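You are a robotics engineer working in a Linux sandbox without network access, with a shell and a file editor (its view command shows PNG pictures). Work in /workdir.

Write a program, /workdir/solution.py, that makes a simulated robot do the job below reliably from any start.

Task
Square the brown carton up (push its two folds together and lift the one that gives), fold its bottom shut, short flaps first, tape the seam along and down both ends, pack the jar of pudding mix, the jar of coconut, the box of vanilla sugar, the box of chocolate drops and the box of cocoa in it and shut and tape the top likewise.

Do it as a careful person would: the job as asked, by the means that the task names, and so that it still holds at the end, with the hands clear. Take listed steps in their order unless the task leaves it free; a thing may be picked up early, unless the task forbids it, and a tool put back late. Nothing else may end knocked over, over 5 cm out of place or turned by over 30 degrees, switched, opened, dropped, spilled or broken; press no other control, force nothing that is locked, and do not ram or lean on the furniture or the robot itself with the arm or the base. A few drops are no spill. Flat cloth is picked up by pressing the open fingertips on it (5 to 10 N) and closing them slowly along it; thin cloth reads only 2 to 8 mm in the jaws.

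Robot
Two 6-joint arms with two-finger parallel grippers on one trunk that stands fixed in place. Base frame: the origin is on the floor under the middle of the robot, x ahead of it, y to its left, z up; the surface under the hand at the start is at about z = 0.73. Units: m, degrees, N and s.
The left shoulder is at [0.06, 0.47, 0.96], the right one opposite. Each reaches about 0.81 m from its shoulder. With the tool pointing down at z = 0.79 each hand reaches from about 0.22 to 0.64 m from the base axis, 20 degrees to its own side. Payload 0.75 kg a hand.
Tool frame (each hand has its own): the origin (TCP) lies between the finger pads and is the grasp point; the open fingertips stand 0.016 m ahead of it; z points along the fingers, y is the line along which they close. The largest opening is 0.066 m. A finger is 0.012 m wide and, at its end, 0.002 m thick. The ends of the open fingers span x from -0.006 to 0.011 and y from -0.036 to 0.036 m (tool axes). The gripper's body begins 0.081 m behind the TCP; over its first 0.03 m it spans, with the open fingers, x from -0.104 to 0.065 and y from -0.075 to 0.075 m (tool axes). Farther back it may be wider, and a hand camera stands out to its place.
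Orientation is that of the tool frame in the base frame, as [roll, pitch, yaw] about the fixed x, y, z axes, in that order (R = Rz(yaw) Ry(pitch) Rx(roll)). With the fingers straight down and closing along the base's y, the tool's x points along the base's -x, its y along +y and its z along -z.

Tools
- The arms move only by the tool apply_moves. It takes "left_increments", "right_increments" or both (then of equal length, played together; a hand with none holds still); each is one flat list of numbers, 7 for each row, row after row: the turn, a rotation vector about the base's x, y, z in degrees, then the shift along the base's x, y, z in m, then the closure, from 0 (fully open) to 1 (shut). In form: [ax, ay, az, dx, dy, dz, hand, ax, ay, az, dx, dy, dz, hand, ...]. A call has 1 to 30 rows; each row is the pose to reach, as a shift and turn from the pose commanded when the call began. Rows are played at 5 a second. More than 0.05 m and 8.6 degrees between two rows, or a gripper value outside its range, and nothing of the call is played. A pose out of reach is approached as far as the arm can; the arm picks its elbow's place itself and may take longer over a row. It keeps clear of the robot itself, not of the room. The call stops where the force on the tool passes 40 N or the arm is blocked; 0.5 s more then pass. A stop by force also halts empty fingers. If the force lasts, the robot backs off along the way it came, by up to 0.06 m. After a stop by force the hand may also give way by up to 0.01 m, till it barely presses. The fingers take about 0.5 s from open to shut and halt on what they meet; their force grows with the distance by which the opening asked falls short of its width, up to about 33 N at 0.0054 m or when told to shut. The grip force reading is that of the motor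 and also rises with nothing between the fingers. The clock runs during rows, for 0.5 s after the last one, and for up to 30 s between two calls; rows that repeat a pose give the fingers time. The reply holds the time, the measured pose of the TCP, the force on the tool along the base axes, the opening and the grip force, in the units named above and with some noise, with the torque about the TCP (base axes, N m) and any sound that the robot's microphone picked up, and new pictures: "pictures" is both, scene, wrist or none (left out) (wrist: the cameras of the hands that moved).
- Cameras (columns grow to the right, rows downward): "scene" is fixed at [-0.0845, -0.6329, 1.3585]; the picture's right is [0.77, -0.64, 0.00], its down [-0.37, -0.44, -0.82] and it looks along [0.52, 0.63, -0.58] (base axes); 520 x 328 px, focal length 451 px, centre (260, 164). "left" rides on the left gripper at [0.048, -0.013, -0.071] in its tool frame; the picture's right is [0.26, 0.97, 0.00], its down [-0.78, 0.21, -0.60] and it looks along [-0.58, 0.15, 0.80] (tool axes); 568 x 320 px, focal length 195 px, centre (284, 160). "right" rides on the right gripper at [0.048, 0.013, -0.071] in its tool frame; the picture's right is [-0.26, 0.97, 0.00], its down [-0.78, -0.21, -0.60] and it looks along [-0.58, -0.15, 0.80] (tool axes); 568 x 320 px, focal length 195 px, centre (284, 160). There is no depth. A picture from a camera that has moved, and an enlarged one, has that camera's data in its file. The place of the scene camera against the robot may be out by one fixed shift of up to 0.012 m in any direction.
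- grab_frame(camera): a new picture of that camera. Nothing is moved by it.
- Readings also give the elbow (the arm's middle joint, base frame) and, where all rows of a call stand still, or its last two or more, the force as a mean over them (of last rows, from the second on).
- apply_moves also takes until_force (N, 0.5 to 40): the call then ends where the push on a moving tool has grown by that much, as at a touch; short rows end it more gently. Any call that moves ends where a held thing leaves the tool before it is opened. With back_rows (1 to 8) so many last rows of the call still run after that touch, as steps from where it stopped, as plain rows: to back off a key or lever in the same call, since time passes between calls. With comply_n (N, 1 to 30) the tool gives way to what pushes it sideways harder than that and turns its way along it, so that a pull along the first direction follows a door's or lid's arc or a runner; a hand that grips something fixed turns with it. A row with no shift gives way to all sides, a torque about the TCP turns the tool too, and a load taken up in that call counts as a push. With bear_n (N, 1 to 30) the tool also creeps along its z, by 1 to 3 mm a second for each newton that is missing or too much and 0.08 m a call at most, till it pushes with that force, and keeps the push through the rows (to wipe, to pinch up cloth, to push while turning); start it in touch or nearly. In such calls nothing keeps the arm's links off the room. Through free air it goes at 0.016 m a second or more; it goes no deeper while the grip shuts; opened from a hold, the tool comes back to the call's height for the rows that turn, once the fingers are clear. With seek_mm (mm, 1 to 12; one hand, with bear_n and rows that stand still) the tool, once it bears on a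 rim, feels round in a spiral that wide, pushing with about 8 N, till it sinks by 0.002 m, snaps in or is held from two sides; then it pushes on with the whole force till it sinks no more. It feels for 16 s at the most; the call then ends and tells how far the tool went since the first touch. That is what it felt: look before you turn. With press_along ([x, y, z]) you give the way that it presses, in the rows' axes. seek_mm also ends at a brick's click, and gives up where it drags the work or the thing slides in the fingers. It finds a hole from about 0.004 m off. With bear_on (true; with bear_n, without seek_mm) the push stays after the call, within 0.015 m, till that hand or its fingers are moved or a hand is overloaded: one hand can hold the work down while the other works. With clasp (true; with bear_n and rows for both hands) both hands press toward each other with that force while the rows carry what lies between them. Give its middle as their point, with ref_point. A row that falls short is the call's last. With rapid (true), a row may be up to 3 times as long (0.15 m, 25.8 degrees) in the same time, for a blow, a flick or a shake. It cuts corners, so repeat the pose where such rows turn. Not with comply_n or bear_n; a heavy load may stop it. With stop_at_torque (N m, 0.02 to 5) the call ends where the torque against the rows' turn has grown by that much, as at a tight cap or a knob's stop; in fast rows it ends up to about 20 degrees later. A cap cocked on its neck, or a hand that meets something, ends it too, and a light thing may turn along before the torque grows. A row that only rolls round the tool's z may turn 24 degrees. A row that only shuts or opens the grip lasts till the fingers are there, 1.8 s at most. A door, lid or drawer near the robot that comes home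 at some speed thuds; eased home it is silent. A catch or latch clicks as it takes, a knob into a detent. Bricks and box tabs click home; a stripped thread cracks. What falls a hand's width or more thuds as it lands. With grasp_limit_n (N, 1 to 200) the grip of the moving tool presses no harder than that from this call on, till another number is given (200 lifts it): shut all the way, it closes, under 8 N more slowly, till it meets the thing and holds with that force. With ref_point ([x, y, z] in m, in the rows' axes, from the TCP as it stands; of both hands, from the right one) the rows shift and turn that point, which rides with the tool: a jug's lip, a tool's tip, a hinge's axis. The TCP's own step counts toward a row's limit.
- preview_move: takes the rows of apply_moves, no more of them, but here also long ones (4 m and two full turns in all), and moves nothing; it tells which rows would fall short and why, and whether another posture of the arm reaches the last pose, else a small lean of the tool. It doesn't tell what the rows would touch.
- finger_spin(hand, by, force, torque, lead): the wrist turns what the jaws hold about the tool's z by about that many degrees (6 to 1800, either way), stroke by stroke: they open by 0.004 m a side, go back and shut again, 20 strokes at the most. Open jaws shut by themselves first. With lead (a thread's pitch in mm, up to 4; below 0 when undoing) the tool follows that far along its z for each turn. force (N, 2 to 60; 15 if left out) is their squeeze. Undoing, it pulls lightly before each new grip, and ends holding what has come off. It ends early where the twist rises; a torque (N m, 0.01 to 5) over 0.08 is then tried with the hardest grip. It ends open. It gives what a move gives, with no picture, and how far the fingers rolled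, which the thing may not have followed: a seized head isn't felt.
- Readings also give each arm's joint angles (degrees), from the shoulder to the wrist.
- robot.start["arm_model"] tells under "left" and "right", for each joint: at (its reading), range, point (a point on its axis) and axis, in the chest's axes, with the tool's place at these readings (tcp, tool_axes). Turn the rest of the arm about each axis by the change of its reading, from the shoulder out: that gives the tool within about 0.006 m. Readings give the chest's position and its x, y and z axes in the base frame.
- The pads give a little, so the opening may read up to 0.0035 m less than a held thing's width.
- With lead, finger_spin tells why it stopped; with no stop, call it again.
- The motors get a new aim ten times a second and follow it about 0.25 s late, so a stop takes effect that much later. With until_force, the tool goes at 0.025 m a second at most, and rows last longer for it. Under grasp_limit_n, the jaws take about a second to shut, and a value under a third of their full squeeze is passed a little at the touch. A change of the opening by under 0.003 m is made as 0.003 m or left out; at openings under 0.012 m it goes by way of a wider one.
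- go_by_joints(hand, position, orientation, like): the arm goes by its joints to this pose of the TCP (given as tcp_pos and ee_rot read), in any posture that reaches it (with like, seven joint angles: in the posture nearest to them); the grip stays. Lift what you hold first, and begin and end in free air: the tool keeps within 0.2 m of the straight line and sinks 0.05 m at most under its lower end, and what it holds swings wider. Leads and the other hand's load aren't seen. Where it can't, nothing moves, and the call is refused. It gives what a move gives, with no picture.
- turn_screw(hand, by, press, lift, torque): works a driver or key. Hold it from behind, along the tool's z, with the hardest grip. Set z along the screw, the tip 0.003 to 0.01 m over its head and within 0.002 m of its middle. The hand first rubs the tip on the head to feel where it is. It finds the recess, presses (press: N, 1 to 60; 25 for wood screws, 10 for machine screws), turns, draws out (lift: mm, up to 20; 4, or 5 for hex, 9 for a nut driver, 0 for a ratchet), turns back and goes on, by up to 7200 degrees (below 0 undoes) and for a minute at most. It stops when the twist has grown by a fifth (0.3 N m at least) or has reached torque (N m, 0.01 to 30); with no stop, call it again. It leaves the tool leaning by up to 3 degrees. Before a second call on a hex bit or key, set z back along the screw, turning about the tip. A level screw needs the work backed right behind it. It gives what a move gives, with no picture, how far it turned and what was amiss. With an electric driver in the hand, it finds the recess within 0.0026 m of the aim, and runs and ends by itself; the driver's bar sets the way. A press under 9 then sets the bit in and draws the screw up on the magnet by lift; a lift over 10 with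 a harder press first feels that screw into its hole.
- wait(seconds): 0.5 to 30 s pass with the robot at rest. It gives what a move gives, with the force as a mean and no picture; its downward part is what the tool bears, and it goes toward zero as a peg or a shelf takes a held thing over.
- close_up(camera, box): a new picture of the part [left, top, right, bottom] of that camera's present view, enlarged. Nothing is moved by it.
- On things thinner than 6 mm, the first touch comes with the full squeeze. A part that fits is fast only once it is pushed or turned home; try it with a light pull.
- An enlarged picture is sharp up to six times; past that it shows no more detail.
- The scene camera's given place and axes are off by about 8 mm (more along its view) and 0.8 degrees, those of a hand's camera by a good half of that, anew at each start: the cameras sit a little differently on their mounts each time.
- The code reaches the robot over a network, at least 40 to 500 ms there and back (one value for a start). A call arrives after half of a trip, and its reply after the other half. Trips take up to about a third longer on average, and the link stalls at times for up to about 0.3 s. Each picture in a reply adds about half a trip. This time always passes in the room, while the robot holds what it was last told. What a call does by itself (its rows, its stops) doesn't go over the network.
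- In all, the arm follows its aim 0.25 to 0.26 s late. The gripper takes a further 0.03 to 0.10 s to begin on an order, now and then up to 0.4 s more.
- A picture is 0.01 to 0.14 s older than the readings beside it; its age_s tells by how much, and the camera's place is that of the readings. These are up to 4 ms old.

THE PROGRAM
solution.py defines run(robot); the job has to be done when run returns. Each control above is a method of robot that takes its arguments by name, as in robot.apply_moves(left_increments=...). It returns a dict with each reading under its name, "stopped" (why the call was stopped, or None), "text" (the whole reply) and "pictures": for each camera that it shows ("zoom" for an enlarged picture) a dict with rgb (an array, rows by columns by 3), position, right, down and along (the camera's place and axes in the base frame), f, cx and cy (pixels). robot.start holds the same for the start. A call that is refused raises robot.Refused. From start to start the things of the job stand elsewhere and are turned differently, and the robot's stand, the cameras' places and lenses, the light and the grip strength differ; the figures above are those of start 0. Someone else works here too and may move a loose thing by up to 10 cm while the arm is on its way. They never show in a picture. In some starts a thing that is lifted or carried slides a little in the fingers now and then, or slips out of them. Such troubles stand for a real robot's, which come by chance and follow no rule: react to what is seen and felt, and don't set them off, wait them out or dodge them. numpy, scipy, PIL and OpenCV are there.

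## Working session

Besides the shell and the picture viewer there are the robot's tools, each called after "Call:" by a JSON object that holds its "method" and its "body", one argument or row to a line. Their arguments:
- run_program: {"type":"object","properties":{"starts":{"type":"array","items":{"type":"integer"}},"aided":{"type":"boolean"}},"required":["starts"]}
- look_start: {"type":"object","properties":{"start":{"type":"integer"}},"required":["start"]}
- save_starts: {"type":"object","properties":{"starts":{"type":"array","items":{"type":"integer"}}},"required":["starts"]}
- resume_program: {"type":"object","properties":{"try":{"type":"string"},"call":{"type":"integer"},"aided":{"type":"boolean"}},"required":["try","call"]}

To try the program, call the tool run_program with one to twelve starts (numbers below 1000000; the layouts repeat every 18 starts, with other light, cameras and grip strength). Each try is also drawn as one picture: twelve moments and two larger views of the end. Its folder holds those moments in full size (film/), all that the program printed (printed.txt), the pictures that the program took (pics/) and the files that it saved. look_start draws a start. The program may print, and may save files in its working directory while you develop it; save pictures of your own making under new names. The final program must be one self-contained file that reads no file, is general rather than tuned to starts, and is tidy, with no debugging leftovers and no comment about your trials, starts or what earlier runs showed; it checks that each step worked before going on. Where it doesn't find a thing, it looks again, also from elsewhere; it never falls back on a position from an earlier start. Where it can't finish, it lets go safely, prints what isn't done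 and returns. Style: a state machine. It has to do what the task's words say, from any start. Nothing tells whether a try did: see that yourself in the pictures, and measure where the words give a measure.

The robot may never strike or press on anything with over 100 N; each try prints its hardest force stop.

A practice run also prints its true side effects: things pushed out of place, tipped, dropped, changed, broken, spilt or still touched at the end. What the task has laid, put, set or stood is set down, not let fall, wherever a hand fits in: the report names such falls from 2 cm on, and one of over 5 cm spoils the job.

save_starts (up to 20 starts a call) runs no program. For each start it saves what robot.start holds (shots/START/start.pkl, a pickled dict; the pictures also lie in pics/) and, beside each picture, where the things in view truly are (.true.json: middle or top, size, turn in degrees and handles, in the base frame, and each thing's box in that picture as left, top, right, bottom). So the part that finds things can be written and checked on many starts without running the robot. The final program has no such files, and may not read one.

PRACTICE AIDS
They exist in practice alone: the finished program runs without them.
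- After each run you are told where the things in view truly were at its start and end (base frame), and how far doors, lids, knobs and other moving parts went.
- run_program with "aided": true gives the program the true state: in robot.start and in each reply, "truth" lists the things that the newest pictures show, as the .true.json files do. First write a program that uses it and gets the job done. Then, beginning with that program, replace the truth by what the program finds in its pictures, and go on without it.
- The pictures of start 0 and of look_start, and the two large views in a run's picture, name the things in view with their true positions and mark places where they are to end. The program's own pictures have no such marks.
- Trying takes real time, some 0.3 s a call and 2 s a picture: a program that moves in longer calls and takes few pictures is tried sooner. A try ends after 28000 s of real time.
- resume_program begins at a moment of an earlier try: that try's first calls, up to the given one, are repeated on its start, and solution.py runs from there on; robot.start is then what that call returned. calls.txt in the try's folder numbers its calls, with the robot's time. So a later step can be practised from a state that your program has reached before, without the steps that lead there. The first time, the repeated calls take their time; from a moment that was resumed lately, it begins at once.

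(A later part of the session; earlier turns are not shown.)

```bash
cd /workdir; sed -n 1,330p src/d_job.py
```

```text
# ---------------------------------------------------------------- the job

WORK_AREA = (0.1, 0.85, -0.85, 0.75)
EMPTY = 0.015  # an opening under which the fingers have lost what they held
ATTEMPTS = 5
# Where each of the goods goes in the carton (along and across its seam), and the hand's yaw, lean and tilt there.
SLOTS = {'jar of pudding mix': (-0.075, 0.032, 143, -28, 0), 'jar of coconut': (-0.067, -0.037, 232, -27, -3),
         'box of vanilla sugar': (-0.007, 0.028, 230, 6, -5), 'box of chocolate drops': (0.057, -0.005, 139, 9, -5),
         'box of cocoa': (0.005, -0.035, 230, -3, 3)}
# Where the job goes on after trouble, if not in the same state.
AFTER_TROUBLE = {'tell_jars': 'clear', 'pry': 'judge_opening', 'squeeze': 'judge_opening', 'stand': 'judge_rest',
                 'tip_over': 'judge_rest', 'hold_shut': 'stow_gun', 'tape': 'stow_gun'}
STEPS = ('squaring the carton up', 'shutting the bottom', 'taping the bottom', *('packing the ' + name for name in SLOTS),
         'shutting the top', 'taping the top')


class Grasp(NamedTuple):
    """A way to take a thing: the hand's goal in the thing's frame, and how askew the hand comes at it."""
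    hand: str
    goal: Goal
    askew: np.ndarray = np.eye(3)
    cost: float = 0

    def holding(self, p, R, back=0., width=None):
        """The hand's goal when it holds the thing at that pose, or is drawn back from it."""
        axes = R @ self.goal.R
        return Goal(p + R @ self.goal.p - axes[:, 2] * back, axes, self.goal.width if width is None else width)

    def taking(self, place, back=0., width=None):
        pivot, R = self.goal.p + self.goal.R @ FINGERTIP / 2, Rz(place[2])
        return self.holding(on_table(*place[:2]) + R @ (pivot - self.askew @ pivot), R @ self.askew, back, width)


GUN_GRASP = Grasp(RIGHT, Goal(np.array([-0.047, -0.0176, 0.024]), Ry(-53) @ DOWN @ Rz(180), 0.05))
ROLLER, ROLLER_RADIUS = np.array([0.141, -0.05, 0.029]), 0.0125


class Roller:
    """Guides the tape gun by its roller: x along the carton's seam, z up from its top."""

    def __init__(self, rig, carton):
        self.rig, self.axes, self.origin = rig, carton.axes, carton.at(0, 0, carton.hinge + CARD / 2)
        self.trim = np.zeros(3)
        rig.arm[RIGHT].lever = (ROLLER - GUN_GRASP.goal.p) @ GUN_GRASP.goal.R

    def at(self):
        p, R = self.rig.pose(RIGHT)
        return (p + R @ self.rig.arm[RIGHT].lever - self.origin) @ self.axes

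    def goal(self, x, z, pitch, push=(0, 0)):
        gun = self.axes @ Rz(180) @ Ry(pitch) @ Rx(90)
        point = self.origin + self.axes @ (self.trim + [x, 0, z])
        return GUN_GRASP.holding(point - gun @ ROLLER, gun, width=0)._replace(push=self.axes @ [push[0], 0, push[1]])

    def to(self, x, z, pitch, push=(0, 0)):
        """Moves, learns how far the arm trails where it doesn't press, and tells what was heard."""
        self.rig.heard = ''
        self.rig.go({RIGHT: self.goal(x, z, pitch, push)}, step=0.01, spin=3)
        self.trim += 0.6 * np.clip([x, 0, z] - self.at(), -0.01, 0.01) * np.equal([push[0], 0, push[1]], 0)
        note('roll', [x, z], pitch, self.at(), self.trim, np.round(push, 1), self.rig.opening(RIGHT), self.rig.heard, look=False)
        return self.rig.heard

    def lay(self, inward, level, stations, pitch, force):
        """Rolls through stations on a face, and counts how often tape is heard to rip off the roll."""
        places = [(level, station) if inward[0] else (station, level) for station in stations]
        return sum(self.to(*place, pitch, np.multiply(inward, force)).count('rip') for place in places)


class Job:
    """The state machine. Each state is a method that returns the name of the next one."""

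    def __init__(self, robot):
        self.rig = Rig(robot)
        self.sight = Sight(self.rig)
        self.goods, self.gun = goods(), tape_gun()
        self.carton = self.unturned = self.gun_home = None
        self.holding, self.tries, self.done, self.views, self.strips = {}, {}, set(), [], 0
        self.state = self.resume = 'survey'

    def run(self):
        while self.state:
            self.step()

    def step(self):
        try:
            try:
                self.state = getattr(self, self.state)()
            except Trouble as trouble:
                print(f'{self.state}: {trouble}')
                self.count(self.state, 2 * ATTEMPTS if self.state in ('clear', 'recover') else ATTEMPTS)
                if self.state != 'recover':
                    self.state, self.resume = 'recover', AFTER_TROUBLE.get(self.state, self.state)
        except Defeat as defeat:
            print(f'giving up: {defeat}')
            self.state = 'finish'

    def count(self, name, most=ATTEMPTS):
        """Limits how often something is tried again at one stage of the job."""
        stage = name, len(self.done)
        self.tries[stage] = self.tries.get(stage, 0) + 1
        if self.tries[stage] > most:
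            raise Defeat(f'{name} has failed {most} times')

    def end(self):
        """The end of the carton that is being shut."""
        return 'bottom' if self.carton.rest == 'bottom up' else 'top'

    def recover(self):
        """Gets both hands clear after trouble, and sets down any of the goods that they hold."""
        rig, lost = self.rig, {}
        for hand in (RIGHT, LEFT):
            if hand in self.holding and rig.opening(hand) < EMPTY:
                lost[hand] = self.let_go(hand, OPEN)
                lost[hand].place = np.r_[rig.pose(hand)[0][:2], lost[hand].place[2]]
            self.back_off(hand)
        for hand in HANDS:
            rig.anchor(hand)
        for hand, thing in lost.items():
            self.search(thing, hand)
        for hand, (thing, _) in list(self.holding.items()):
            if thing is not self.gun:
                self.put_aside(hand)
        return self.resume

    def back_off(self, hand):
        """Draws a hand out of whatever it is in."""
        rig, arm = self.rig, self.rig.arm[hand]
        if norm(rig.pose(hand)[0] - arm.p) > 0.03:
            arm.adopt(rig.reading)
        if hand not in self.holding and 0.0015 < rig.opening(hand) < 0.01:
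            rig.grip(hand, 0.04)
        for stage in range(5):
            if rig.room(hand, arm.q) > (0.015 if stage else 0.05):
                break
            along = hand not in self.holding and -arm.R[2, 2] < 0.82 and stage == 0
            ways = [-arm.R[:, 2]] * along + [Z, unit(Z + unit(SHOULDER[hand] - arm.p)), -arm.R[:, 2]]
            goals = [Goal(arm.p + way * 0.05, arm.R) for way in ways]
            for goal in [goal for goal in goals if margin(joints_for(hand, *goal[:2], arm.q)) > 0][:1]:
                rig.go({hand: goal}, step=0.012)

    def finish(self):
        """Lets go safely, takes the hands clear and tells what is not done."""
        for action in (self.recover, self.retire) if len(self.done) < len(STEPS) else (self.retire,):
            try:
                action()
            except (Trouble, Defeat) as trouble:
                print(f'finishing: {trouble}')
        undone = [step for step in STEPS if step not in self.done]
        print('Not done: ' + ', '.join(undone) if undone else 'The carton is packed, shut and taped.')

    def retire(self):
        if RIGHT in self.holding and self.holding[RIGHT][0] is self.gun:
            self.stow_gun()
        for hand in HANDS:
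            self.stand_by(hand)

    # ------------------------------------------------------------ finding things

    def survey(self):
        """Finds everything on the table, and how far the arms and cameras are out."""
        rig, sight = self.rig, self.sight
        rig.obstacles = {'table top': standing_box(0.5, 0, 0, 0.5, 1, 0.09),
                         'leaflet': standing_box(0.8, -0.25, 0, 0.22, 0.4, 0.27),
                         'wall': standing_box(0.3, -1, 0, 1, 0.27, 1)}
        for hand in HANDS:
            rig.anchor(hand)
        rig.travel({LEFT: gaze(LEFT, on_table(0.45, 0.3), -10, 65, 0.4),
                    RIGHT: gaze(RIGHT, on_table(0.45, -0.42), 10, 65, 0.4)})
        views = sight.look('scene', *HANDS)
        flat = lying_carton()
        place, = Chart(views, 'brown', 0.005, (0.1, 0.75, -0.7, 0.3)).matches([np.vstack(flat)], range(-48, 49, 4))
        rim = np.array([[x, y, 0.005] for x in np.linspace(-0.125, 0.125, 4) for y in np.linspace(-0.26, 0.11, 5)
                        if abs(x) > 0.12 or abs(y + 0.075) > 0.18])
        extra = {RIGHT: [(0.5, -0.58, -10)], LEFT: [(0.52, 0.08, -45), (0.45, 0.5, 5)]}
        for hand in (RIGHT, LEFT):
            goals = sight.telling_goals(hand, placed([rim], *place[:3])[0], 6)
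            for goal in goals + [gaze(hand, on_table(x, y), azimuth, 60, 0.33) for x, y, azimuth in extra[hand]]:
                rig.travel({hand: goal})
                views += sight.look(hand)
        self.carton = Carton('lying', [*sight.calibrate(views, flat, place), 2])
        self.find_things(views)
        self.choose_places()
        return 'tell_jars'

    def tell_jars(self):
        """The jars are alike but for what is in them: the browner one holds the pudding mix."""
        rig, jars, views = self.rig, self.goods[:2], []
        for jar, swing in itertools.product(jars, (-30, 30)):
            other = rig.arm[RIGHT].balls(rig.arm[RIGHT].q)
            rig.travel({LEFT: self.viewpoint(LEFT, on_table(*jar.place[:2]), 0.2, other, swing, (42, 52, 32))})
            views += self.sight.look(LEFT)
        note('jars', [brownness(jar, views) * 100 for jar in jars], look=False)
        if brownness(jars[0], views) < brownness(jars[1], views):
            jars[0].place, jars[1].place = jars[1].place, jars[0].place
            rig.obstacles.update({jar.name: jar.box() for jar in jars})
        return 'clear'

    def find_things(self, views):
        x, y = self.carton.origin[:2]
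        options = [thing.candidates(views, (0.15, 0.8, y - 0.05, 0.65), 4 if thing.colour == 'yellow' else 1)
                   for thing in self.goods]
        apart = [fits for fits in itertools.product(*options)
                 if all(norm(a.x[:2] - b.x[:2]) > 0.04 for a, b in itertools.combinations(fits, 2))]
        if not apart:
            raise Trouble('the goods cannot be told apart')
        fits = max(apart, key=lambda fits: sum(found.quality for found in fits))
        fits += (self.gun.candidates(views, (0.15, 0.8, -0.9, y - 0.2), 3)[0],)
        for thing, found in zip(self.goods + [self.gun], fits):
            if found.quality < 0.3:
                raise Trouble(f'the {thing.name} is not to be seen')
            thing.place = found.x
        foot = leaflet().candidates(views, (x + 0.17, 0.95, y - 0.6, y + 0.4), 5)[0].x
        leaning = Rz(foot[2]) @ Ry(LEAFLET_LEAN)
        self.rig.obstacles = {
            'leaflet': Box(on_table(*foot[:2]) + leaning @ [0.05, 0, 0.15], leaning, np.array([0.05, 0.215, 0.16])),
            'wall': standing_box(0.3, self.gun.place[1] - 0.47, 0, 1, 0.3, 1), 'carton': self.carton.box(),
            **{thing.name: thing.box() for thing in self.goods + [self.gun]}}
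        self.bare = Chart(views, 'bare', 0, WORK_AREA)

    def choose_places(self):
        """Where the carton is opened, where it is shut and taped, and where it is packed."""
        bare, behind = self.bare, [self.rig.obstacles['leaflet']]
        ahead, rows = bare.xy[0, :, 0], np.median(bare.share[np.abs(bare.xy[:, 0, 1] + 0.2) < 0.4], axis=0)
        self.edge = ahead[(ahead < 0.34) & (rows < 0.4)].max(initial=0.12)
        y = max(-0.15, self.gun.place[1] + 0.4)

        def free(x, balls):
            return x < 0.405 or box_gap(np.array(balls) + [x, y, TABLE, 0], behind) > 0.015

        far = np.arange(np.clip(self.edge + 0.16, 0.43, 0.47), 0.37, -0.01)
        x = next(x for x in far if free(x, [[0.125, v, 0.005, 0] for v in np.arange(-0.26, 0.12, 0.04)]))
        self.opening_place = np.array([x, y, 0])
        y = min(y, -0.13)
        far = np.arange(np.clip(self.edge + 0.135, 0.41, 0.455), 0.37, -0.01)
        x = next(x for x in far if free(x, [[0.135, 0.01, 0.01, 0], [0.17, -0.1, 0.16, 0.055]]))
        self.folding_place, self.work_place = np.array([x, y, 105]), np.array([x, y, 150])
        x = np.clip(self.edge + 0.13, 0.37, 0.45)
        self.packing_place = np.array([x, SHOULDER[LEFT][1] - np.sqrt(0.54 ** 2 - (x - SHOULDER[LEFT][0]) ** 2), 140])

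    def viewpoint(self, hand, target, distance, other, swing=0, dips=(50, 38, 62, 28, 74)):
        """A goal in free air from which a hand's camera sees a target."""
        for more, aside, dip in itertools.product((0, 0.06, 0.12, 0.2), (0, 20, -20, 40, -40), dips):
            goal = gaze(hand, target, heading(target - SHOULDER[hand]) + swing + aside, dip, distance + more)
            q = joints_for(hand, goal.p, goal.R)
            if easy(q) and q[2] > 40 and self.rig.room(hand, q, other) > 0.04:
                return goal
        raise Trouble(f'the {hand} hand finds no place to look from')

    def inspect(self):
        """Measures the carton with all three cameras, from other places if need be."""
        rig, self.views = self.rig, []
        for distance, swing in ((0.3, 0), (0.38, 25), (0.34, -25)):
            box, goals, other = self.carton.box(), {}, None
            for hand in HANDS:
                goals[hand] = self.viewpoint(hand, box.centre, distance + box.half[2] / 2, other, swing)
                other = rig.arm[hand].balls(joints_for(hand, *goals[hand][:2]), OPEN)
            rig.travel(goals)
            self.views += self.sight.look('scene', *HANDS)
            quality = self.carton.measure(self.views)
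            if quality < 0.7 and self.unturned and (other := self.unturned.measure(self.views)) > max(quality, GOOD_FIT):
                self.carton, quality = self.unturned, other
            if quality > GOOD_FIT:
                rig.obstacles['carton'], self.unturned = self.carton.box(), None
                return self.carton
        raise Trouble('the carton cannot be made out')

    def sees(self, thing, views, reach=0.16):
        """Looks for a thing where it was, then round about."""
        found = thing.fit(views, thing.place)
        if found.quality < 0.6:
            others = [other.place[:2] for other in self.goods if other is not thing and other.place is not None]
            fits = [each for each in thing.candidates(views, around(thing.place, reach + thing.size[0] / 2), 3)
                    if all(norm(each.x[:2] - place) > 0.035 for place in others)]
            found = max(fits + [found], key=lambda each: each.quality)
        if found.quality > 0.5:
            turned = wrap(found.x[2] - thing.place[2], len(thing.yaws) * thing.yaws.step) if thing.turns else 0
            thing.place = np.r_[found.x[:2], thing.place[2] + turned]
            self.rig.obstacles[thing.name] = thing.box()
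        return found.quality > 0.5

    def search(self, thing, hand):
        """Looks for a thing from farther off and from other sides."""
        rig, views = self.rig, self.sight.look('scene')
        for swing in (0, 35, -35):
            other = rig.arm[OTHER[hand]].balls(rig.arm[OTHER[hand]].q)
            rig.travel({hand: self.viewpoint(hand, on_table(*thing.place[:2]), 0.3, other, swing, (65, 50, 40))})
            views += self.sight.look(hand)
            if len(views) > 2 and self.sees(thing, views, 0.25):
                return
        raise Trouble(f'the {thing.name} is not to be seen')

    # ------------------------------------------------------------ handling the goods

    def grasps(self, thing, hand, leans=(0, 12, -12, 25, -25, 38, -38), awkward=False):
        """The ways in which a hand can take one of the goods, the best first."""
        length, width, height = thing.size
        lines, tilts = (0, 180), (0,)
        if awkward:
            lines, tilts, leans = lines + (90, 270) * (length < 0.055), (0, 10, -10, 20, -20), leans + (50, -50, 60, -60)
        lines = itertools.product(lines, (0, 12, -12, 24, -24), tilts) if thing.turns else [(a, 0, 0) for a in range(0, 360, 20)]
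        middle, found = Z * (height - (0.02 if height < 0.05 else 0.024)), []
        for (line, skew, tilt), lean in itertools.product(lines, leans):
            R, opening = Rz(line) @ Ry(lean) @ DOWN, min(OPEN, width + 0.022 + (abs(skew) + abs(tilt)) / 2000)
            grasp = Grasp(hand, tips(middle + R[:, 2] * abs(lean) / 6000, R, opening), Rz(line + skew) @ Rx(tilt) @ Rz(-line))
            path = [grasp.taking(thing.place, back) for back in (0.07, 0.03, 0)]
            room, spare = self.rig.rate(hand, path + [shifted(path[-1], Z * 0.07)], ignore=[thing.name])
            if room > 0.002 and spare > 8:
                q = joints_for(hand, *path[-1][:2])
                cost = (abs(lean) + abs(skew) * 1.5 + abs(tilt) * 2 + abs(q[5]) / 8 + abs(q[3]) / 4
                        + max(0, 25 - spare) * 2 + max(0, 0.014 - room) * 4000 + max(0, 20 - q[4]) + line % 180 * thing.turns / 6)
                found.append(grasp._replace(cost=cost))
        return sorted(found, key=lambda grasp: grasp.cost)

    def pick(self, thing, choose):
        """Takes a thing by the first grasp that choose() gives, after a last look from just over it."""
        rig = self.rig
        for _ in range(4):
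            grasp, was = first(choose(), f'the {thing.name} cannot be grasped'), thing.place
            hand = grasp.hand
            rig.travel({hand: grasp.taking(was, 0.07, OPEN)}, settle=1)
            if not self.sees(thing, self.sight.look(hand)):
                self.search(thing, hand)
            elif norm(thing.place[:2] - was[:2]) < 0.012 and abs(thing.place[2] - was[2]) < 10:
                break
        else:
            raise Trouble(f'the {thing.name} does not stay where it is')
        rig.go({hand: grasp.taking(thing.place, 0.035)}, step=0.015, settle=1)
        rig.go({hand: grasp.taking(thing.place)}, step=0.012)
        if norm(rig.pose(hand)[0] - rig.arm[hand].p) > 0.012 or abs(rig.grip(hand, 0) - thing.waist) > 0.009:
            rig.grip(hand, OPEN)
```

```bash
cd /workdir; sed -n 330,660p src/d_job.py
```

```text
            rig.grip(hand, OPEN)
            raise Trouble(f'the {thing.name} is not in the fingers')
        off = (rig.pose(hand)[0] - rig.arm[hand].p) @ rig.arm[hand].R * [1, 0, 1]
        note('grip', rig.opening(hand), off, look=False)
        lift = 0.07 + abs(grasp.askew[2, 0]) * thing.size[0] / 2
        grasp = grasp._replace(goal=shifted(grasp.goal, grasp.goal.R @ off))
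        del rig.obstacles[thing.name]
        rig.arm[hand].load = moved(thing.balls, -grasp.goal.p @ grasp.goal.R, grasp.goal.R.T)
        self.holding[hand] = thing, grasp
        rig.go(rig.by(hand, Z * lift), step=0.015)
        self.check_hold(hand)
        return grasp

    def check_hold(self, hand):
        if self.rig.opening(hand) < EMPTY:
            raise Trouble(f'the {self.holding[hand][0].name} has slipped from the fingers')

    def let_go(self, hand, width):
        self.rig.arm[hand].load, self.rig.arm[hand].lever = np.zeros((0, 4)), np.zeros(3)
        thing, _ = self.holding.pop(hand)
        self.rig.grip(hand, width)
        return thing

    def in_the_way(self, thing):
        x, y = thing.place[:2]
        return y < self.packing_place[1] + 0.23 or norm(thing.place[:2] - SHOULDER[LEFT][:2]) > 0.56

    def free_spots(self, thing, hand):
        """Bare spots for a thing: out of the way, or, from the right hand, within the left one's reach."""
        others = [box for name, box in self.rig.obstacles.items() if name != thing.name]
        spots = []
        for x, y in itertools.product(np.arange(self.edge + 0.05, 0.6, 0.02), np.arange(-0.1, 0.68, 0.02)):
            reach = norm([x, y] - SHOULDER[LEFT][:2])
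            suits = (0.27 < reach < 0.52 and y > self.packing_place[1] + 0.26) if hand == LEFT else (
                reach < 0.64 and norm([x, y] - SHOULDER[RIGHT][:2]) < 0.66)
            if suits:
                gap = box_gap(np.array([[x, y, TABLE + 0.01, 0.04]]), others)
                if gap > 0.01 and (hand == RIGHT or self.bare.around(x, y, 0.045).mean() > 0.8):
                    spots.append((y * 0.3 + abs(reach - 0.42) * 0.5 + max(0, 0.045 - gap) * 8, x, y))
        return [spot[1:] for spot in sorted(spots)]

    def clear(self):
        """Puts one of the goods aside that stand where the carton is to be worked on."""
        waiting = [thing for thing in self.goods if self.in_the_way(thing)]
        if not waiting:
            return 'position'
        self.move_aside(sorted(waiting, key=lambda thing: norm(thing.place[:2] - SHOULDER[LEFT][:2])))
        return 'clear'

    def move_aside(self, things):
        """Moves the first of the things that can be grasped; if none can, the first one is drawn nearer."""
        for awkward, hand, thing in itertools.product((False, True), HANDS, things):
            if self.grasps(thing, hand, awkward=awkward):
                self.stand_by(OTHER[hand])
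                self.pick(thing, lambda: self.grasps(thing, hand) or self.grasps(thing, hand, awkward=True))
                return self.put_aside(hand)
        self.draw_nearer(things[0])

    def draw_nearer(self, thing):
        """Slides a thing over the table, under two fingertips."""
        rig, plans = self.rig, []
        self.count('drawing nearer')
        self.search(thing, LEFT)
        top = on_table(*thing.place[:2]) + Z * thing.size[2]
        for hand, dip, aside, roll in itertools.product(HANDS, (65, 55, 45, 35), range(-60, 61, 20), (0, 180)):
            R = tool(heading(top - SHOULDER[hand]), dip, roll)
            way = Rz(heading(SHOULDER[hand] - top) + aside) @ X
            path = [tips(top + way * (far - 0.006) + Z * z, R, 0.02, -Z * force) for far, z, force in
                    ((0, 0.05, 0), (0, 0.015, 0), (0, 0, 4), (0.04, 0, 4), (0.08, 0, 4), (0.08, 0.05, 0))]
            room, spare = rig.rate(hand, path, ignore=[thing.name])
            track = np.vstack([moved(thing.balls, top * [1, 1, 0] + Z * TABLE + way * far, Rz(thing.place[2])) for far in (0.04, 0.08)])
            room = min(room, box_gap(track, [box for name, box in rig.obstacles.items() if name != thing.name]))
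            plans.append((min(room, 0.015) * 2000 + min(spare, 15) + dip / 10 - abs(aside) / 10 + 5 * (hand == LEFT), hand, way, path))
        _, hand, way, path = max(plans, key=lambda plan: plan[0])
        self.stand_by(OTHER[hand])
        rig.travel({hand: path[0]}, settle=1)
        rig.go(*[{hand: goal} for goal in path[1:]], step=0.008)
        thing.place = thing.place + way * 0.08
        self.search(thing, hand)

    def put_aside(self, hand):
        """Sets what a hand holds down on a free spot."""
        rig, (thing, grasp) = self.rig, self.holding[hand]
        held_yaw = heading(rig.arm[hand].R @ grasp.goal.R.T @ X)
        for (x, y), more in itertools.product(self.free_spots(thing, hand), (0, 30, -30, 60, -60)):
            yaw = held_yaw + heading([x, y] - SHOULDER[hand][:2]) - heading(rig.arm[hand].p - SHOULDER[hand]) + more
            down = grasp.holding(on_table(x, y), Rz(yaw), width=0)
            away = grasp.holding(on_table(x, y), Rz(yaw), 0.07)
            room, spare = rig.rate(hand, [shifted(down, Z * 0.06), shifted(down, Z * 0.015)._replace(width=OPEN), away])
            if room > 0.012 and spare > 12:
                break
        else:
            raise Trouble(f'there is no room for the {thing.name}')
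        rig.travel({hand: shifted(down, Z * 0.06)}, settle=1)
        self.check_hold(hand)
        rig.go({hand: shifted(down, Z * 0.01)}, step=0.015)
        rig.go({hand: shifted(down, -Z * 0.002)}, step=0.006)
        thing.place = np.array([x, y, yaw])
        rig.obstacles[thing.name] = thing.box()
        self.let_go(hand, grasp.goal.width)
        rig.go({hand: away}, step=0.02)

    def stand_by(self, hand):
        """Takes a hand back to its own side."""
        p = SHOULDER[hand] + [0.28, 0.03 * MIRROR[hand], 0.03]
        if norm(self.rig.arm[hand].p - p) > 0.16:
            self.rig.travel({hand: Goal(p, tool(0, 80))})

    # ------------------------------------------------------------ squaring the carton up

    def position(self):
        """Slides the flat carton, under two fingertips, to where both hands have room."""
        rig, carton = self.rig, self.inspect()
        error = self.opening_place - carton.numbers[:3]
        if norm(error[:2]) < 0.015 and abs(error[2]) < 5:
            return 'pry'
        self.count('sliding the carton')
        self.stand_by(LEFT)

        def press(part, height, force=0):
            x, y, yaw = carton.numbers[:3] + error * [min(1, part * 1.3), min(1, part * 1.3), part]
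            return {RIGHT: tips(on_table(x, y) + Rz(yaw) @ [0, -0.09, height], Rz(yaw) @ DOWN, OPEN, -Z * force)}

        rig.travel(press(0, 0.04), settle=1)
        rig.go(press(0, 0.015), press(0, 0.001), step=0.007)
        top = rig.tip(RIGHT)[2] - TABLE
        rig.go(*[press(part, top, 5) for part in (0, 0.25, 0.5, 0.75, 1)], step=0.012, spin=3)
        note('slid', top, look=False)
        rig.go(press(1, 0.02), press(1, 0.07))
        carton.numbers[:3] = self.opening_place
        rig.obstacles['carton'] = carton.box()
        return 'position'

    def pry(self):
        """One fingertip pins the lower layer by the strip of flap that it shows; another lifts the right fold."""
        rig, carton = self.rig, self.carton
        at, v = carton.at, carton.axes[:, 1]
        lifting = frame(v * cos(52) - Z * sin(52), v)

        def pin(x, z, force=0):
            return {LEFT: tips(at(x, -0.005, z) + pinning[:, 0] * 0.005, pinning, 0, -Z * force)}

        def wedge(y, z):
            return {RIGHT: finger(at(-0.11, y, z), lifting)}

        def lift(angle, under=0.018):
            return wedge(-0.11 - WIDTH * cos(angle) + under, WIDTH * sin(angle) - 0.008)

        for dip, lean, most in ((48, 6, 47), (52, 7, 46), (56, 8, 44)):
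            pinning = Rz(22) @ frame(-v * cos(dip) - Z * sin(dip), v) @ Ry(-lean)
            if rig.rate(LEFT, [pin(-0.134, z)[LEFT] for z in (0.05, 0)])[1] > 10:
                break
        rig.travel({**pin(-0.134, 0.05), **wedge(-0.277, 0.05)})
        rig.go({**pin(-0.134, 0.012), **wedge(-0.277, 0.012)}, settle=1)
        rig.go({**pin(-0.134, -0.003), **wedge(-0.277, -0.002)}, step=0.005)
        table, ground = rig.tip(LEFT)[2] - TABLE, (rig.tip(RIGHT) - lifting[:, 1] * OPEN / 2)[2] - TABLE
        rig.go(pin(-0.133, table + 0.011), pin(-0.13, table + 0.006), step=0.004, settle=3)
        note('over', (rig.tip(LEFT) - pinning[:, 0] * 0.005 - carton.origin) @ carton.axes - Z * table, ground, look=False)
        rig.go(pin(-0.1205, table + 0.006), step=0.004)
        rig.go(pin(-0.121, table + 0.003, 20), rows=3)
        note('pin', (rig.tip(LEFT) - pinning[:, 0] * 0.005 - carton.origin) @ carton.axes - Z * table)
        if rig.tip(LEFT)[2] < TABLE + table + 0.006:
            rig.go(wedge(-0.252, ground), lift(10, 0.012), lift(20), lift(30), lift(40), lift(most, 0.014), step=0.006)
            note('lifted')
            rig.wait(4)
            rig.go(lift(40, 0.01), lift(30, 0), lift(22, -0.025), step=0.01)
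        rig.go(wedge(-0.29, 0.1), step=0.02)
        rig.go(pin(-0.128, 0.012), pin(-0.14, 0.06), step=0.012)
        carton.numbers[3] = 12
        rig.obstacles['carton'] = carton.box()
        return 'judge_opening'

    def judge_opening(self):
        """Goes on when the carton is square, or, after three squeezes, so nearly that its flaps will square it."""
        opened = self.inspect().numbers[3]
        if opened > (85 if self.tries.get(('squeezing', 0), 0) < 3 else 78):
            self.done.add('squaring the carton up')
            return 'stand'
        self.count('prying' if opened < 7 else 'squeezing')
        return 'position' if opened < 7 else 'squeeze'

    def squeeze(self):
        """Pushes the two folds together, on past square, and holds them there, since they spring back."""
        rig, carton = self.rig, self.carton
        opened, v = carton.numbers[3], carton.axes[:, 1]

        def stop(y, z):
            return {LEFT: tips(carton.at(0, y, z), frame(-v * cos(52) - Z * sin(52), v))}

        def astride(angle, inward=0., lower=0.):
            y = -0.11 - WIDTH * cos(angle) - CARD * sin(angle) + 0.02 / np.tan(np.radians(max(angle, 72)))
            return {RIGHT: finger(carton.at(0, y + inward, WIDTH * sin(angle) - 0.013 - lower),
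                                  frame(v * cos(72) - Z * sin(72), v))}

        def both(angle):
            return {**stop(*np.array([0.111, -0.003]) + np.multiply([0.06, 0.04], np.interp(angle, [92, 110], [0, 1]))),
                    **astride(angle, np.interp(angle, [15, 30, 90, 110], [0.005, 0.012, 0.006, 0]),
                              np.interp(angle, [60, 90], [0, 0.014]))}

        rig.travel({**stop(0.13, 0.06), **astride(opened, -0.022, -0.06)}, settle=1)
        rig.go({**stop(0.125, 0.002), **astride(opened, -0.022)}, step=0.015)
        rig.go(both(opened), step=0.006)
        rig.go(*map(both, np.arange(opened + 3, 122, 3)))
        for angle in range(123, 136, 2):
            rig.go(both(angle))
            note('bend', angle, rig.tip(RIGHT)[2] - TABLE)
            if norm(rig.reading['right_wrist_force']) > 29 or rig.pose(RIGHT)[0][2] > rig.arm[RIGHT].p[2] + 0.0115:
                break
        rig.wait(24)
        rig.go(*[astride(angle, 0, 0.005) for angle in range(131, 85, -4)], astride(80, 0, -0.01), astride(78, 0, -0.05))
        carton.numbers[3] = 91
        rig.obstacles['carton'] = carton.box()
        return 'judge_opening'

    def stand(self):
        """Takes the lying carton by the upper flap of its open end, and stands it with that end up."""
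        rig, carton = self.rig, self.carton
        if carton.rest == 'lying':
            stood, across, foot = Carton('bottom up', [*self.folding_place, 0, 0, 0, 0, 0]), 90, 0.1255
            crease = np.array([-0.0505, -WIDTH * cos(carton.numbers[3]), WIDTH + 1.5 * CARD])
        else:
            stood, across, foot = Carton('upright', [*self.packing_place, 0, 0, 0, 0, 0]), 180, 0.0525
            crease = np.array([-0.047, 0, LENGTH + 1.5 * CARD])
        middle = (crease + Z * CARD / 2) * [0, 0.5, 0.5]

        def carry(tilt, width=0., back=0., lift=None):
            axes = Rz(carton.yaw + wrap(stood.yaw - across - carton.yaw) * tilt / 90) @ Ry(tilt)
            flap, start = Ry(np.interp(tilt, [0, 30], [bend, 0])), carton.at(*middle)
            centre = start + (stood.origin - start) * tilt / 90
            lift = np.interp(tilt, [0, 45, 75, 90], [0.012, 0.04, 0.04, 0.02]) if lift is None else lift
            centre[2] = TABLE + foot * sin(tilt) + middle[2] * cos(tilt) + lift
            R = flap @ frame(Rz(azimuth) @ X, side)
            return tips(centre + axes @ (crease - middle + flap @ [-0.04, 0, 0] - R[:, 2] * back), axes @ R, width)

        plans = []
        for hand, azimuth, side, bend in itertools.product(HANDS, range(-30, 31, 15), (-Z, Z), (8, 18)):
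            path = ([carry(0, 0.045, 0.055, 0.03), carry(0, 0.045, 0.055, 0), carry(0, 0.045, 0, 0)]
                    + [carry(tilt) for tilt in range(5, 91, 5)] + [carry(90, lift=-0.001), carry(90, 0.04, 0.045, 0)])
            room, spare = rig.rate(hand, path, ignore=['carton'])
            plans.append((min(room, 0.015) * 1000 + min(spare, 25) - abs(azimuth) / 10 - bend / 10, hand, path, azimuth, side[2], bend))
        note('best', *np.array(max(plans, key=lambda plan: plan[0]), object)[[0, 1, 3, 4, 5]], look=False)
        _, hand, path = max(plans, key=lambda plan: plan[0])[:3]
        keys = [{hand: goal} for goal in path]
        self.stand_by(OTHER[hand])
        rig.travel(keys[0])
        rig.go(keys[1], settle=1)
        rig.go(keys[2], step=0.015)
        self.pinch(hand)
        self.turning_into(stood)
        rig.go(*keys[3:-2])
        note('hanging')
        rig.go(keys[-2], step=0.005)
        rig.grip(hand, 0.04)
        rig.go(keys[-1], step=0.015)
        return 'judge_rest'

    def pinch(self, hand):
        if not 0.0012 < self.rig.grip(hand, 0) < 0.01:
            raise Trouble(f'the {hand} hand has not got the flap')

    def turning_into(self, carton):
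        self.carton, self.unturned = carton, self.carton
        self.rig.obstacles['carton'] = carton.box()

    def judge_rest(self):
        """Tells whether the carton has been turned or rests as before, and what comes next."""
        rest = self.inspect().rest
        self.count(f'turning the carton from {rest}')
        if rest == 'bottom up':
            return 'tip_over' if 'taping the bottom' in self.done else 'fold_shorts'
        return {'lying': 'judge_opening', 'on its side': 'stand', 'upright': 'splay'}[rest]

    # ------------------------------------------------------------ shutting an end

    def shift(self, place):
        """Takes the standing carton to a place by one of its long flaps; False if it is there already."""
        rig, carton = self.rig, self.inspect()
        error = place - carton.numbers[:3]
        if norm(error[:2]) < 0.018 and abs(error[2]) < 6:
            return False
        self.count('shifting the carton', 8)

        def carry(part, lift, width=0., back=0.):
            there = Carton(carton.rest, [*(carton.numbers[:3] + error * part), *carton.numbers[3:]])
            R = there.axes @ Rx(carton.angle(out) * out[1]) @ Ry(lean) @ Rz(roll) @ DOWN
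            return tips(there.on_flap(out, carton.angle(out), 0.04) + Z * lift - R[:, 2] * back, R, width)

        plans = []
        for hand, out, roll, lean in itertools.product(HANDS, (Y, -Y), (0, 180), (0, 15, -15, 30, -30)):
            path = ([carry(0, 0, 0.05, 0.055), carry(0, 0, 0.05)] + [carry(part, 0.006) for part in np.linspace(0, 1, 6)]
                    + [carry(1, -0.002), carry(1, 0, 0.045, 0.055)])
            room, spare = rig.rate(hand, path, ignore=['carton'])
            plans.append((min(room, 0.02) * 1000 + min(spare, 25) - abs(lean) / 5, hand, path))
        merit, hand, path = max(plans, key=lambda plan: plan[0])
        note('merit', merit, hand, look=False)
        self.stand_by(OTHER[hand])
        rig.travel({hand: path[0]}, settle=1)
        rig.go({hand: path[1]}, step=0.015)
        self.pinch(hand)
        rig.go(*[{hand: goal} for goal in path[2:-1]], step=0.012, spin=4)
        rig.grip(hand, 0.045)
        rig.go({hand: path[-1]}, step=0.02)
        carton.numbers[:3] = place
        rig.obstacles['carton'] = carton.box()
        return True

    def fold_shorts(self):
        """Creases both short flaps well past level, so that they spring back to just over it."""
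        if self.shift(self.folding_place):
            return 'fold_shorts'
        rig, carton = self.rig, self.carton
        most = 130 if carton.rest == 'bottom up' else 112

        def press(angle, force=0, rise=0.):
            goals = {}
            for hand, out, roll in ((LEFT, X, -45), (RIGHT, -X, 45)):
                R = tool(heading(carton.axes @ -out), np.interp(angle, [0, 130], [50, 65]), roll)
                goals[hand] = tips(carton.on_flap(out, angle, 0.052, 0.004) + Z * rise, R, 0,
                                   -force * carton.flap_axes(out, angle)[1])
            return goals

        rig.travel(press(-28, 0, 0.05))
        rig.go(press(-28), settle=1)
        rig.go(*[press(angle, np.interp(angle, [0, 25], [0, 5])) for angle in np.linspace(-20, most, 19)])
        note('creased')
        rig.wait(12)
        rig.go(*[press(angle) for angle in (most - 10, 100, 85, 70, 55)], press(40, 0, 0.04))
        note('rest')
        carton.numbers[4:6] = most * 0.6
        return 'fold_longs'
```

```bash
cd /workdir; sed -n 660,951p src/d_job.py
```

```text
    def fold_longs(self):
        """The right hand keeps both short flaps down till the first long flap lies over them."""
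        if self.shift(self.work_place):
            return 'fold_longs'
        rig, carton = self.rig, self.carton
        if min(carton.numbers[6:]) > 30:
            return 'fetch_gun'
        if min(carton.numbers[4:6]) < 52:
            self.count('folding the short flaps')
            return 'fold_shorts'
        t, n, _ = carton.axes.T
        rest = 78 if carton.rest == 'bottom up' else 68
        depth = (LENGTH / 2 - FLAP * sin(rest) - 0.0308) / FINGER_TAPER

        def between(angle, width=None, rise=0., force=0):
            """The right fingers wedged between the edges of the short flaps."""
            wedged = 2 * (LENGTH / 2 - FLAP * sin(angle) - FINGER_TAPER * depth + 0.0022)
            point = carton.at(0, 0.042, carton.hinge - CARD + FLAP * cos(angle) - depth + rise)
            return {RIGHT: tips(point, carton.axes @ Rz(87) @ DOWN, width or wedged, -Z * force)}

        def bent(out, angle):
            return np.clip((angle - carton.angle(out)) / 40, 0, 1)

        def far(angle, width=OPEN, against=0, force=8):
            """One left finger on the far flap; when that is down, the other one lies against the wall."""
            push = n * against - carton.flap_axes(-Y, angle)[1] * force * bent(-Y, angle)
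            point = carton.on_flap(-Y, angle, np.interp(angle, [50, 90], [0.057, 0.047]), 0.004) + t * 0.04
            return {LEFT: finger(point, tool(carton.yaw + 145, 46, -28), width, push)}

        def near(angle, force=7):
            push = -carton.flap_axes(Y, angle)[1] * force * bent(Y, angle)
            return {RIGHT: tips(carton.on_flap(Y, angle, 0.058, 0.004) + t * 0.025, tool(carton.yaw - 90, 50), 0, push)}

        rig.travel({**between(rest, 0.04, 0.085), LEFT: shifted(far(carton.angle(-Y) - 15)[LEFT], -n * 0.025)})
        rig.go(between(rest, 0.04, 0.025), settle=1)
        rig.go(between(rest, 0.04), step=0.01, settle=1)
        rig.go(between(rest), rows=3)
        rig.go(*[between(angle, force=3) for angle in range(rest + 3, 94, 3)])
        note('down', rig.opening(RIGHT))
        rig.go(*map(far, np.arange(carton.angle(-Y) - 15, 98, 8)), far(98), far(98, 0.056))
        note('far', rig.opening(LEFT))
        self.check_flat(LEFT, rig.tip(LEFT) - rig.arm[LEFT].R[:, 1] * 0.028)
        carton.numbers[[4, 5, 7]] = 88, 88, 53
        rig.go(between(92, 0.04), between(92, 0.04, 0.11))
        rig.travel({RIGHT: shifted(near(carton.angle(Y) - 15)[RIGHT], n * 0.025)})
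        rig.go(*[{**near(angle), **far(98, 0.056, 5 * cos(angle) * bent(Y, angle))}
                 for angle in (*np.arange(carton.angle(Y) - 15, 97, 7), 98)])
        note('near')
        self.check_flat(RIGHT, rig.tip(RIGHT))
        carton.numbers[6] = 53
        rig.wait(10)
        rig.go(*[{**near(angle, 0), **far(angle, force=0)} for angle in (95, 80, 65, 50, 30)], step=0.012)
        rig.go({**rig.by(LEFT, Z * 0.07), **rig.by(RIGHT, Z * 0.07)})
        rig.obstacles['carton'] = carton.box()
        return 'fetch_gun'

    def check_flat(self, hand, fingertip):
        note('flat', fingertip[2] - TABLE - self.carton.hinge, look=False)
        if fingertip[2] > TABLE + self.carton.hinge + 0.018:
            raise Trouble(f'the flap under the {hand} hand does not go down')

    # ------------------------------------------------------------ taping

    def gun_grasps(self, place, slack):
        """Ways to come at the tape gun's handle, turned by up to `slack`, the best first."""
        found = []
        for skew, tilt in itertools.product(np.linspace(-slack, slack, 7), (6, 11, 16, 21, 26)):
            grasp = GUN_GRASP._replace(askew=Rz(skew) @ Ry(tilt))
            down = grasp.taking(place)
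            path = [grasp.taking(place, back) for back in (0.07, 0.05, 0.025)] + [shifted(down, Z * z) for z in (0, 0.04, 0.08, 0.12)]
            room, spare = self.rig.rate(RIGHT, path, ignore=[self.gun.name, 'load'])
            if room > 0 and spare > 3:
                found.append(grasp._replace(cost=abs(skew) / 2 + tilt / 3 - min(spare, 16) - min(room, 0.008) * 500))
        return sorted(found, key=lambda grasp: grasp.cost)

    def fetch_gun(self):
        """Takes the tape gun, once the long flaps are seen to lie over the short ones."""
        if min(self.inspect().numbers[6:]) < 30:
            self.count('folding the long flaps')
            return 'fold_longs'
        self.done.add('shutting the ' + self.end())
        self.pick(self.gun, lambda: self.gun_grasps(self.gun.place, 12))
        self.gun_home = self.gun.place if self.gun_home is None else self.gun_home
        return 'hold_shut'

    def hold_shut(self):
        """The left fingertips press both long flaps down, at the near end of the seam."""
        rig, carton = self.rig, self.carton

        def astride(height, width, force=0):
            return {LEFT: tips(carton.at(0.085, 0, carton.hinge + height), tool(carton.yaw + 180, 42), width, -Z * force)}

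        rig.travel({**astride(0.08, OPEN), RIGHT: Roller(rig, carton).goal(-0.15, 0.075, 70)})
        rig.go(astride(0.048, OPEN), settle=1)
        rig.go(astride(0.028, 0.06, 3), astride(0.014, 0.04, 8), astride(0.002, 0.028, 16), step=0.006)
        note('held')
        self.check_flat(LEFT, rig.tip(LEFT))
        return 'tape'

    def tape(self):
        """One strip: up the far wall, along the seam and down the near wall, where the blade cuts it."""
        rig, carton = self.rig, self.carton
        roller, t, end = Roller(rig, carton), carton.axes[:, 0], LENGTH / 2 + CARD + ROLLER_RADIUS

        def aside(height, force=0):
            return {LEFT: tips(carton.at(0.02, -0.052, carton.hinge + height), tool(carton.yaw + 125, 34, -20), 0, -Z * force)}

        self.check_hold(RIGHT)
        roller.to(-end - 0.02, 0.02, 70)
        for force in (13, 15, 17):
            roller.to(-end - 0.01, -0.05, 70)
            rig.go({LEFT: Goal(push=-t * 3 - Z * 16)})
            far = roller.lay((1, 0), -end, (-0.05, -0.034, -0.018, -0.004), 70, force)
            if roller.at()[0] > -end + 0.042:
                raise Trouble('the carton has slid away from the roller')
            rig.go({LEFT: Goal(push=-Z * 16)})
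            if far > 1:
                break
        roller.to(-end - 0.006, 0, 70)
        roller.to(-end - 0.003, 0.026, 70)
        roller.to(-0.105, 0.022, 70)
        top = roller.lay((0, -1), ROLLER_RADIUS - 0.002, np.arange(-0.105, -0.02, 0.02), 70, 8)
        note('begun')
        rig.go(rig.by(LEFT, Z * 0.03), rig.by(LEFT, Z * 0.08 + t * 0.05 - carton.axes[:, 1] * 0.08), step=0.015)
        carton.numbers[4:] = 88
        top += roller.lay((0, -1), ROLLER_RADIUS - 0.002, np.arange(-0.002, 0.11, 0.022), 65, 8)
        rig.travel(aside(0.04))
        rig.go(aside(0.01), aside(0.002, 16), step=0.008)
        roller.to(0.112, 0.024, 60)
        for beyond in (0.008, 0.022):
            roller.to(end + beyond + 0.004, 0.02, 30)
            roller.to(end + beyond, -0.008, 30)
            if roller.at()[2] < 0:
                break
        else:
            raise Trouble('the roller does not go down the near wall')
        near = roller.lay((-1, 0), end - 0.004, (-0.008, -0.024, -0.04, -0.056), 30, 8)
        roller.to(end - 0.004, -0.06, 52, (-8, 0))
        roller.to(end + 0.025, -0.05, 45)
        roller.to(end + 0.03, 0.08, 45)
        rig.go(rig.by(LEFT, Z * 0.06))
        note('taped', [far, top, near])
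        if min(far, near) < 2 or top < 6:
            raise Trouble('the tape has not taken everywhere')
        self.strips += 1
        return 'stow_gun'

    def stow_gun(self):
        """Lays the tape gun back where it was: head first, as it hangs in the fingers."""
        rig = self.rig
        if RIGHT not in self.holding:
            self.pick(self.gun, lambda: self.gun_grasps(self.gun.place, 12))
        grasp = first(self.gun_grasps(self.gun_home, 15), 'the tape gun cannot be put back')
        down, droop = grasp.taking(self.gun_home, width=0), -0.19 * grasp.askew[2, 0]
        rig.travel({RIGHT: shifted(down, Z * (0.05 + droop))}, settle=1)
        self.check_hold(RIGHT)
        rig.go({RIGHT: shifted(down, Z * (0.01 + droop))}, step=0.015)
        rig.go({RIGHT: shifted(down, -Z * 0.003)}, step=0.006)
        self.gun.place = self.gun_home + Z * heading(grasp.askew[:, 0])
        rig.obstacles[self.gun.name] = self.gun.box()
        self.let_go(RIGHT, 0.05)
        rig.go({RIGHT: grasp.taking(self.gun_home, 0.07)}, step=0.02)
        return 'judge_tape'

    def judge_tape(self):
        """Goes on if a whole strip has been laid, and is seen to hold the flaps down."""
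        carton = self.inspect()
        laid, self.strips = self.strips, 0
        note('share', carton.taped_share(self.views) * 100, look=False)
        if not laid or carton.taped_share(self.views) < 0.7 or min(carton.numbers[6:]) < 80:
            self.count('taping', 3)
            return 'fetch_gun'
        self.done.add('taping the ' + self.end())
        return 'tip_over' if self.end() == 'bottom' else 'finish'

    # ------------------------------------------------------------ turning the carton over

    def tip_over(self):
        """A quarter turn, with the long walls clasped between the fingertips of both hands."""
        rig, carton = self.rig, self.carton
        start, end = carton.numbers[:3], np.array([max(0.41, self.packing_place[0]), -0.03, 175])

        def clasp(hand, part, gap=0., force=0, lift=0.012):
            x, y, yaw = start + (end - start) * part
            tilt, axes, out = 90 * part, Rz(yaw) @ Ry(-90 * part), Y * MIRROR[hand]
            middle = on_table(x, y) + Z * (0.1135 * sin(tilt) + 0.1255 * cos(tilt) + lift + 0.012 * sin(2 * tilt))
            R = axes @ Ry(swing) @ frame(-out * cos(lean) - X * sin(lean), Z * side)
            return tips(middle + axes @ out * (WIDTH / 2 + CARD + gap), R, OPEN, -axes @ out * force)

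        paths = {}
        for hand in HANDS:
            plans = []
            for lean, swing, side in itertools.product((10, 20, 30, 40), range(-60, 16, 15), (1, -1)):
                path = ([clasp(hand, 0, 0.028, 0, 0), clasp(hand, 0, 0.008, 0, 0), clasp(hand, 0, 0, 9, 0)]
                        + [clasp(hand, part, 0, 9) for part in np.linspace(0, 1, 10)]
                        + [clasp(hand, 1, 0, 9, -0.002), clasp(hand, 1, 0.008, 0, 0), clasp(hand, 1, 0.028, 0, 0.01)])
                room, spare = rig.rate(hand, path, ignore=['carton'])
                plans.append((min(room, 0.02) * 1000 + min(spare, 20) - lean / 4, path, lean, swing, side))
            note('best', *np.array(max(plans, key=lambda plan: plan[0]), object)[[0, 2, 3, 4]], look=False)
            paths[hand] = max(plans, key=lambda plan: plan[0])[1]
        keys = [dict(zip(HANDS, goals)) for goals in zip(*paths.values())]
        rig.travel(keys[0])
        rig.go(keys[1], settle=1)
        rig.go(keys[2], rows=4)
        note('clasped')
        self.turning_into(Carton('on its side', [*(end - [0, 0, 180]), 0, 0, 0, 0, 0]))
        rig.go(*keys[3:-3], step=0.012)
        note('turned')
        rig.go(*keys[-3:], step=0.006)
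        note('released')
        return 'judge_rest'

    # ------------------------------------------------------------ packing

    def splay(self):
        """Bends both long flaps outward, each with one finger, to make room for the hand."""
        if self.shift(self.packing_place):
            return 'splay'
        rig, carton = self.rig, self.carton
        if max(carton.numbers[6:]) < -25:
            return 'pack'
        self.count('bending the flaps outward')

        def hook(hand, angle, force=0, back=0.):
            out = Y * MIRROR[hand]
            R = carton.axes @ Ry(lean) @ frame(-Z * cos(tilt) - out * sin(tilt), out * side)
            point = carton.on_flap(out, angle, 0.054, -0.002) + R[:, 1] * side * 0.025 - R[:, 2] * back
            return tips(point, R, 0.05, carton.flap_axes(out, angle)[1] * force)

        paths = {}
        for hand in HANDS:
            plans, now = [], carton.angle(Y * MIRROR[hand])
            for lean, tilt, side in itertools.product((0, 15, 30, -15), (25, 35), (1, -1)):
                path = ([hook(hand, now + 27, 0, 0.05), hook(hand, now + 27)]
                        + [hook(hand, now + (-72 - now) * part, 8 * min(1, part * 3)) for part in np.linspace(0, 1, 10)]
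                        + [hook(hand, -55), hook(hand, -20), hook(hand, -15, 0, 0.06)])
                room, spare = rig.rate(hand, path, ignore=['carton'])
                plans.append((min(room, 0.02) * 1000 + min(spare, 20) - abs(lean) / 5 - tilt / 5, path, lean, tilt, side))
            note('best', *np.array(max(plans, key=lambda plan: plan[0]), object)[[0, 2, 3, 4]], look=False)
            paths[hand] = max(plans, key=lambda plan: plan[0])[1]
        keys = [dict(zip(HANDS, goals)) for goals in zip(*paths.values())]
        rig.travel(keys[0], settle=1)
        rig.go(*keys[1:-3], step=0.01)
        note('bent')
        rig.wait(5)
        rig.go(*keys[-3:], step=0.012)
        carton.numbers[6:] = -38
        rig.obstacles['carton'] = carton.box()
        return 'splay'

    def pack(self):
        """Sets the next of the goods down in its place in the carton, while the right hand's camera looks on."""
        rig, carton = self.rig, self.carton
        thing = next((thing for thing in self.goods if thing.place is not None), None)
        if thing is None:
            return 'fold_shorts'
        a, n, yaw, lean, tilt = SLOTS[thing.name]
        if not self.grasps(thing, LEFT, (lean,)):
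            self.count(f'getting at the {thing.name}')
            waiting = [other for other in self.goods if other.place is not None]
            self.move_aside(sorted(waiting, key=lambda other: norm(other.place[:2] - thing.place[:2])))
            return 'pack'
        grasp = self.pick(thing, lambda: self.grasps(thing, LEFT, (lean,)))

        def over(height, width=0.):
            R = carton.axes @ Rz(yaw) @ Rx(tilt) @ Ry(lean) @ DOWN @ grasp.goal.R.T
            return {LEFT: grasp.holding(carton.at(a, n, 2 * CARD + height), R, width=width)}

        rig.travel(over(0.19), settle=1)
        self.check_hold(LEFT)
        if carton.measure(self.sight.look('scene', *HANDS)) < 0.4:
            raise Trouble('the carton cannot be made out')
        rig.go(over(0.19), over(0.075), settle=1)
        rig.go(over(0.003), step=0.012)
        note('lowered', rig.opening(LEFT))
        self.check_hold(LEFT)
        if rig.pose(LEFT)[0][2] > rig.arm[LEFT].p[2] + 0.012:
            raise Trouble(f'the {thing.name} does not go down')
        rig.go(over(-0.002), step=0.005)
        thing.place = None
        self.done.add('packing the ' + thing.name)
        self.let_go(LEFT, min(OPEN, thing.waist + 0.013))
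        rig.go(over(0.06, None), over(0.17, None))
        packed(self, thing)
        return 'pack'


def first(options, complaint):
    if not options:
        raise Trouble(complaint)
    return options[0]
```

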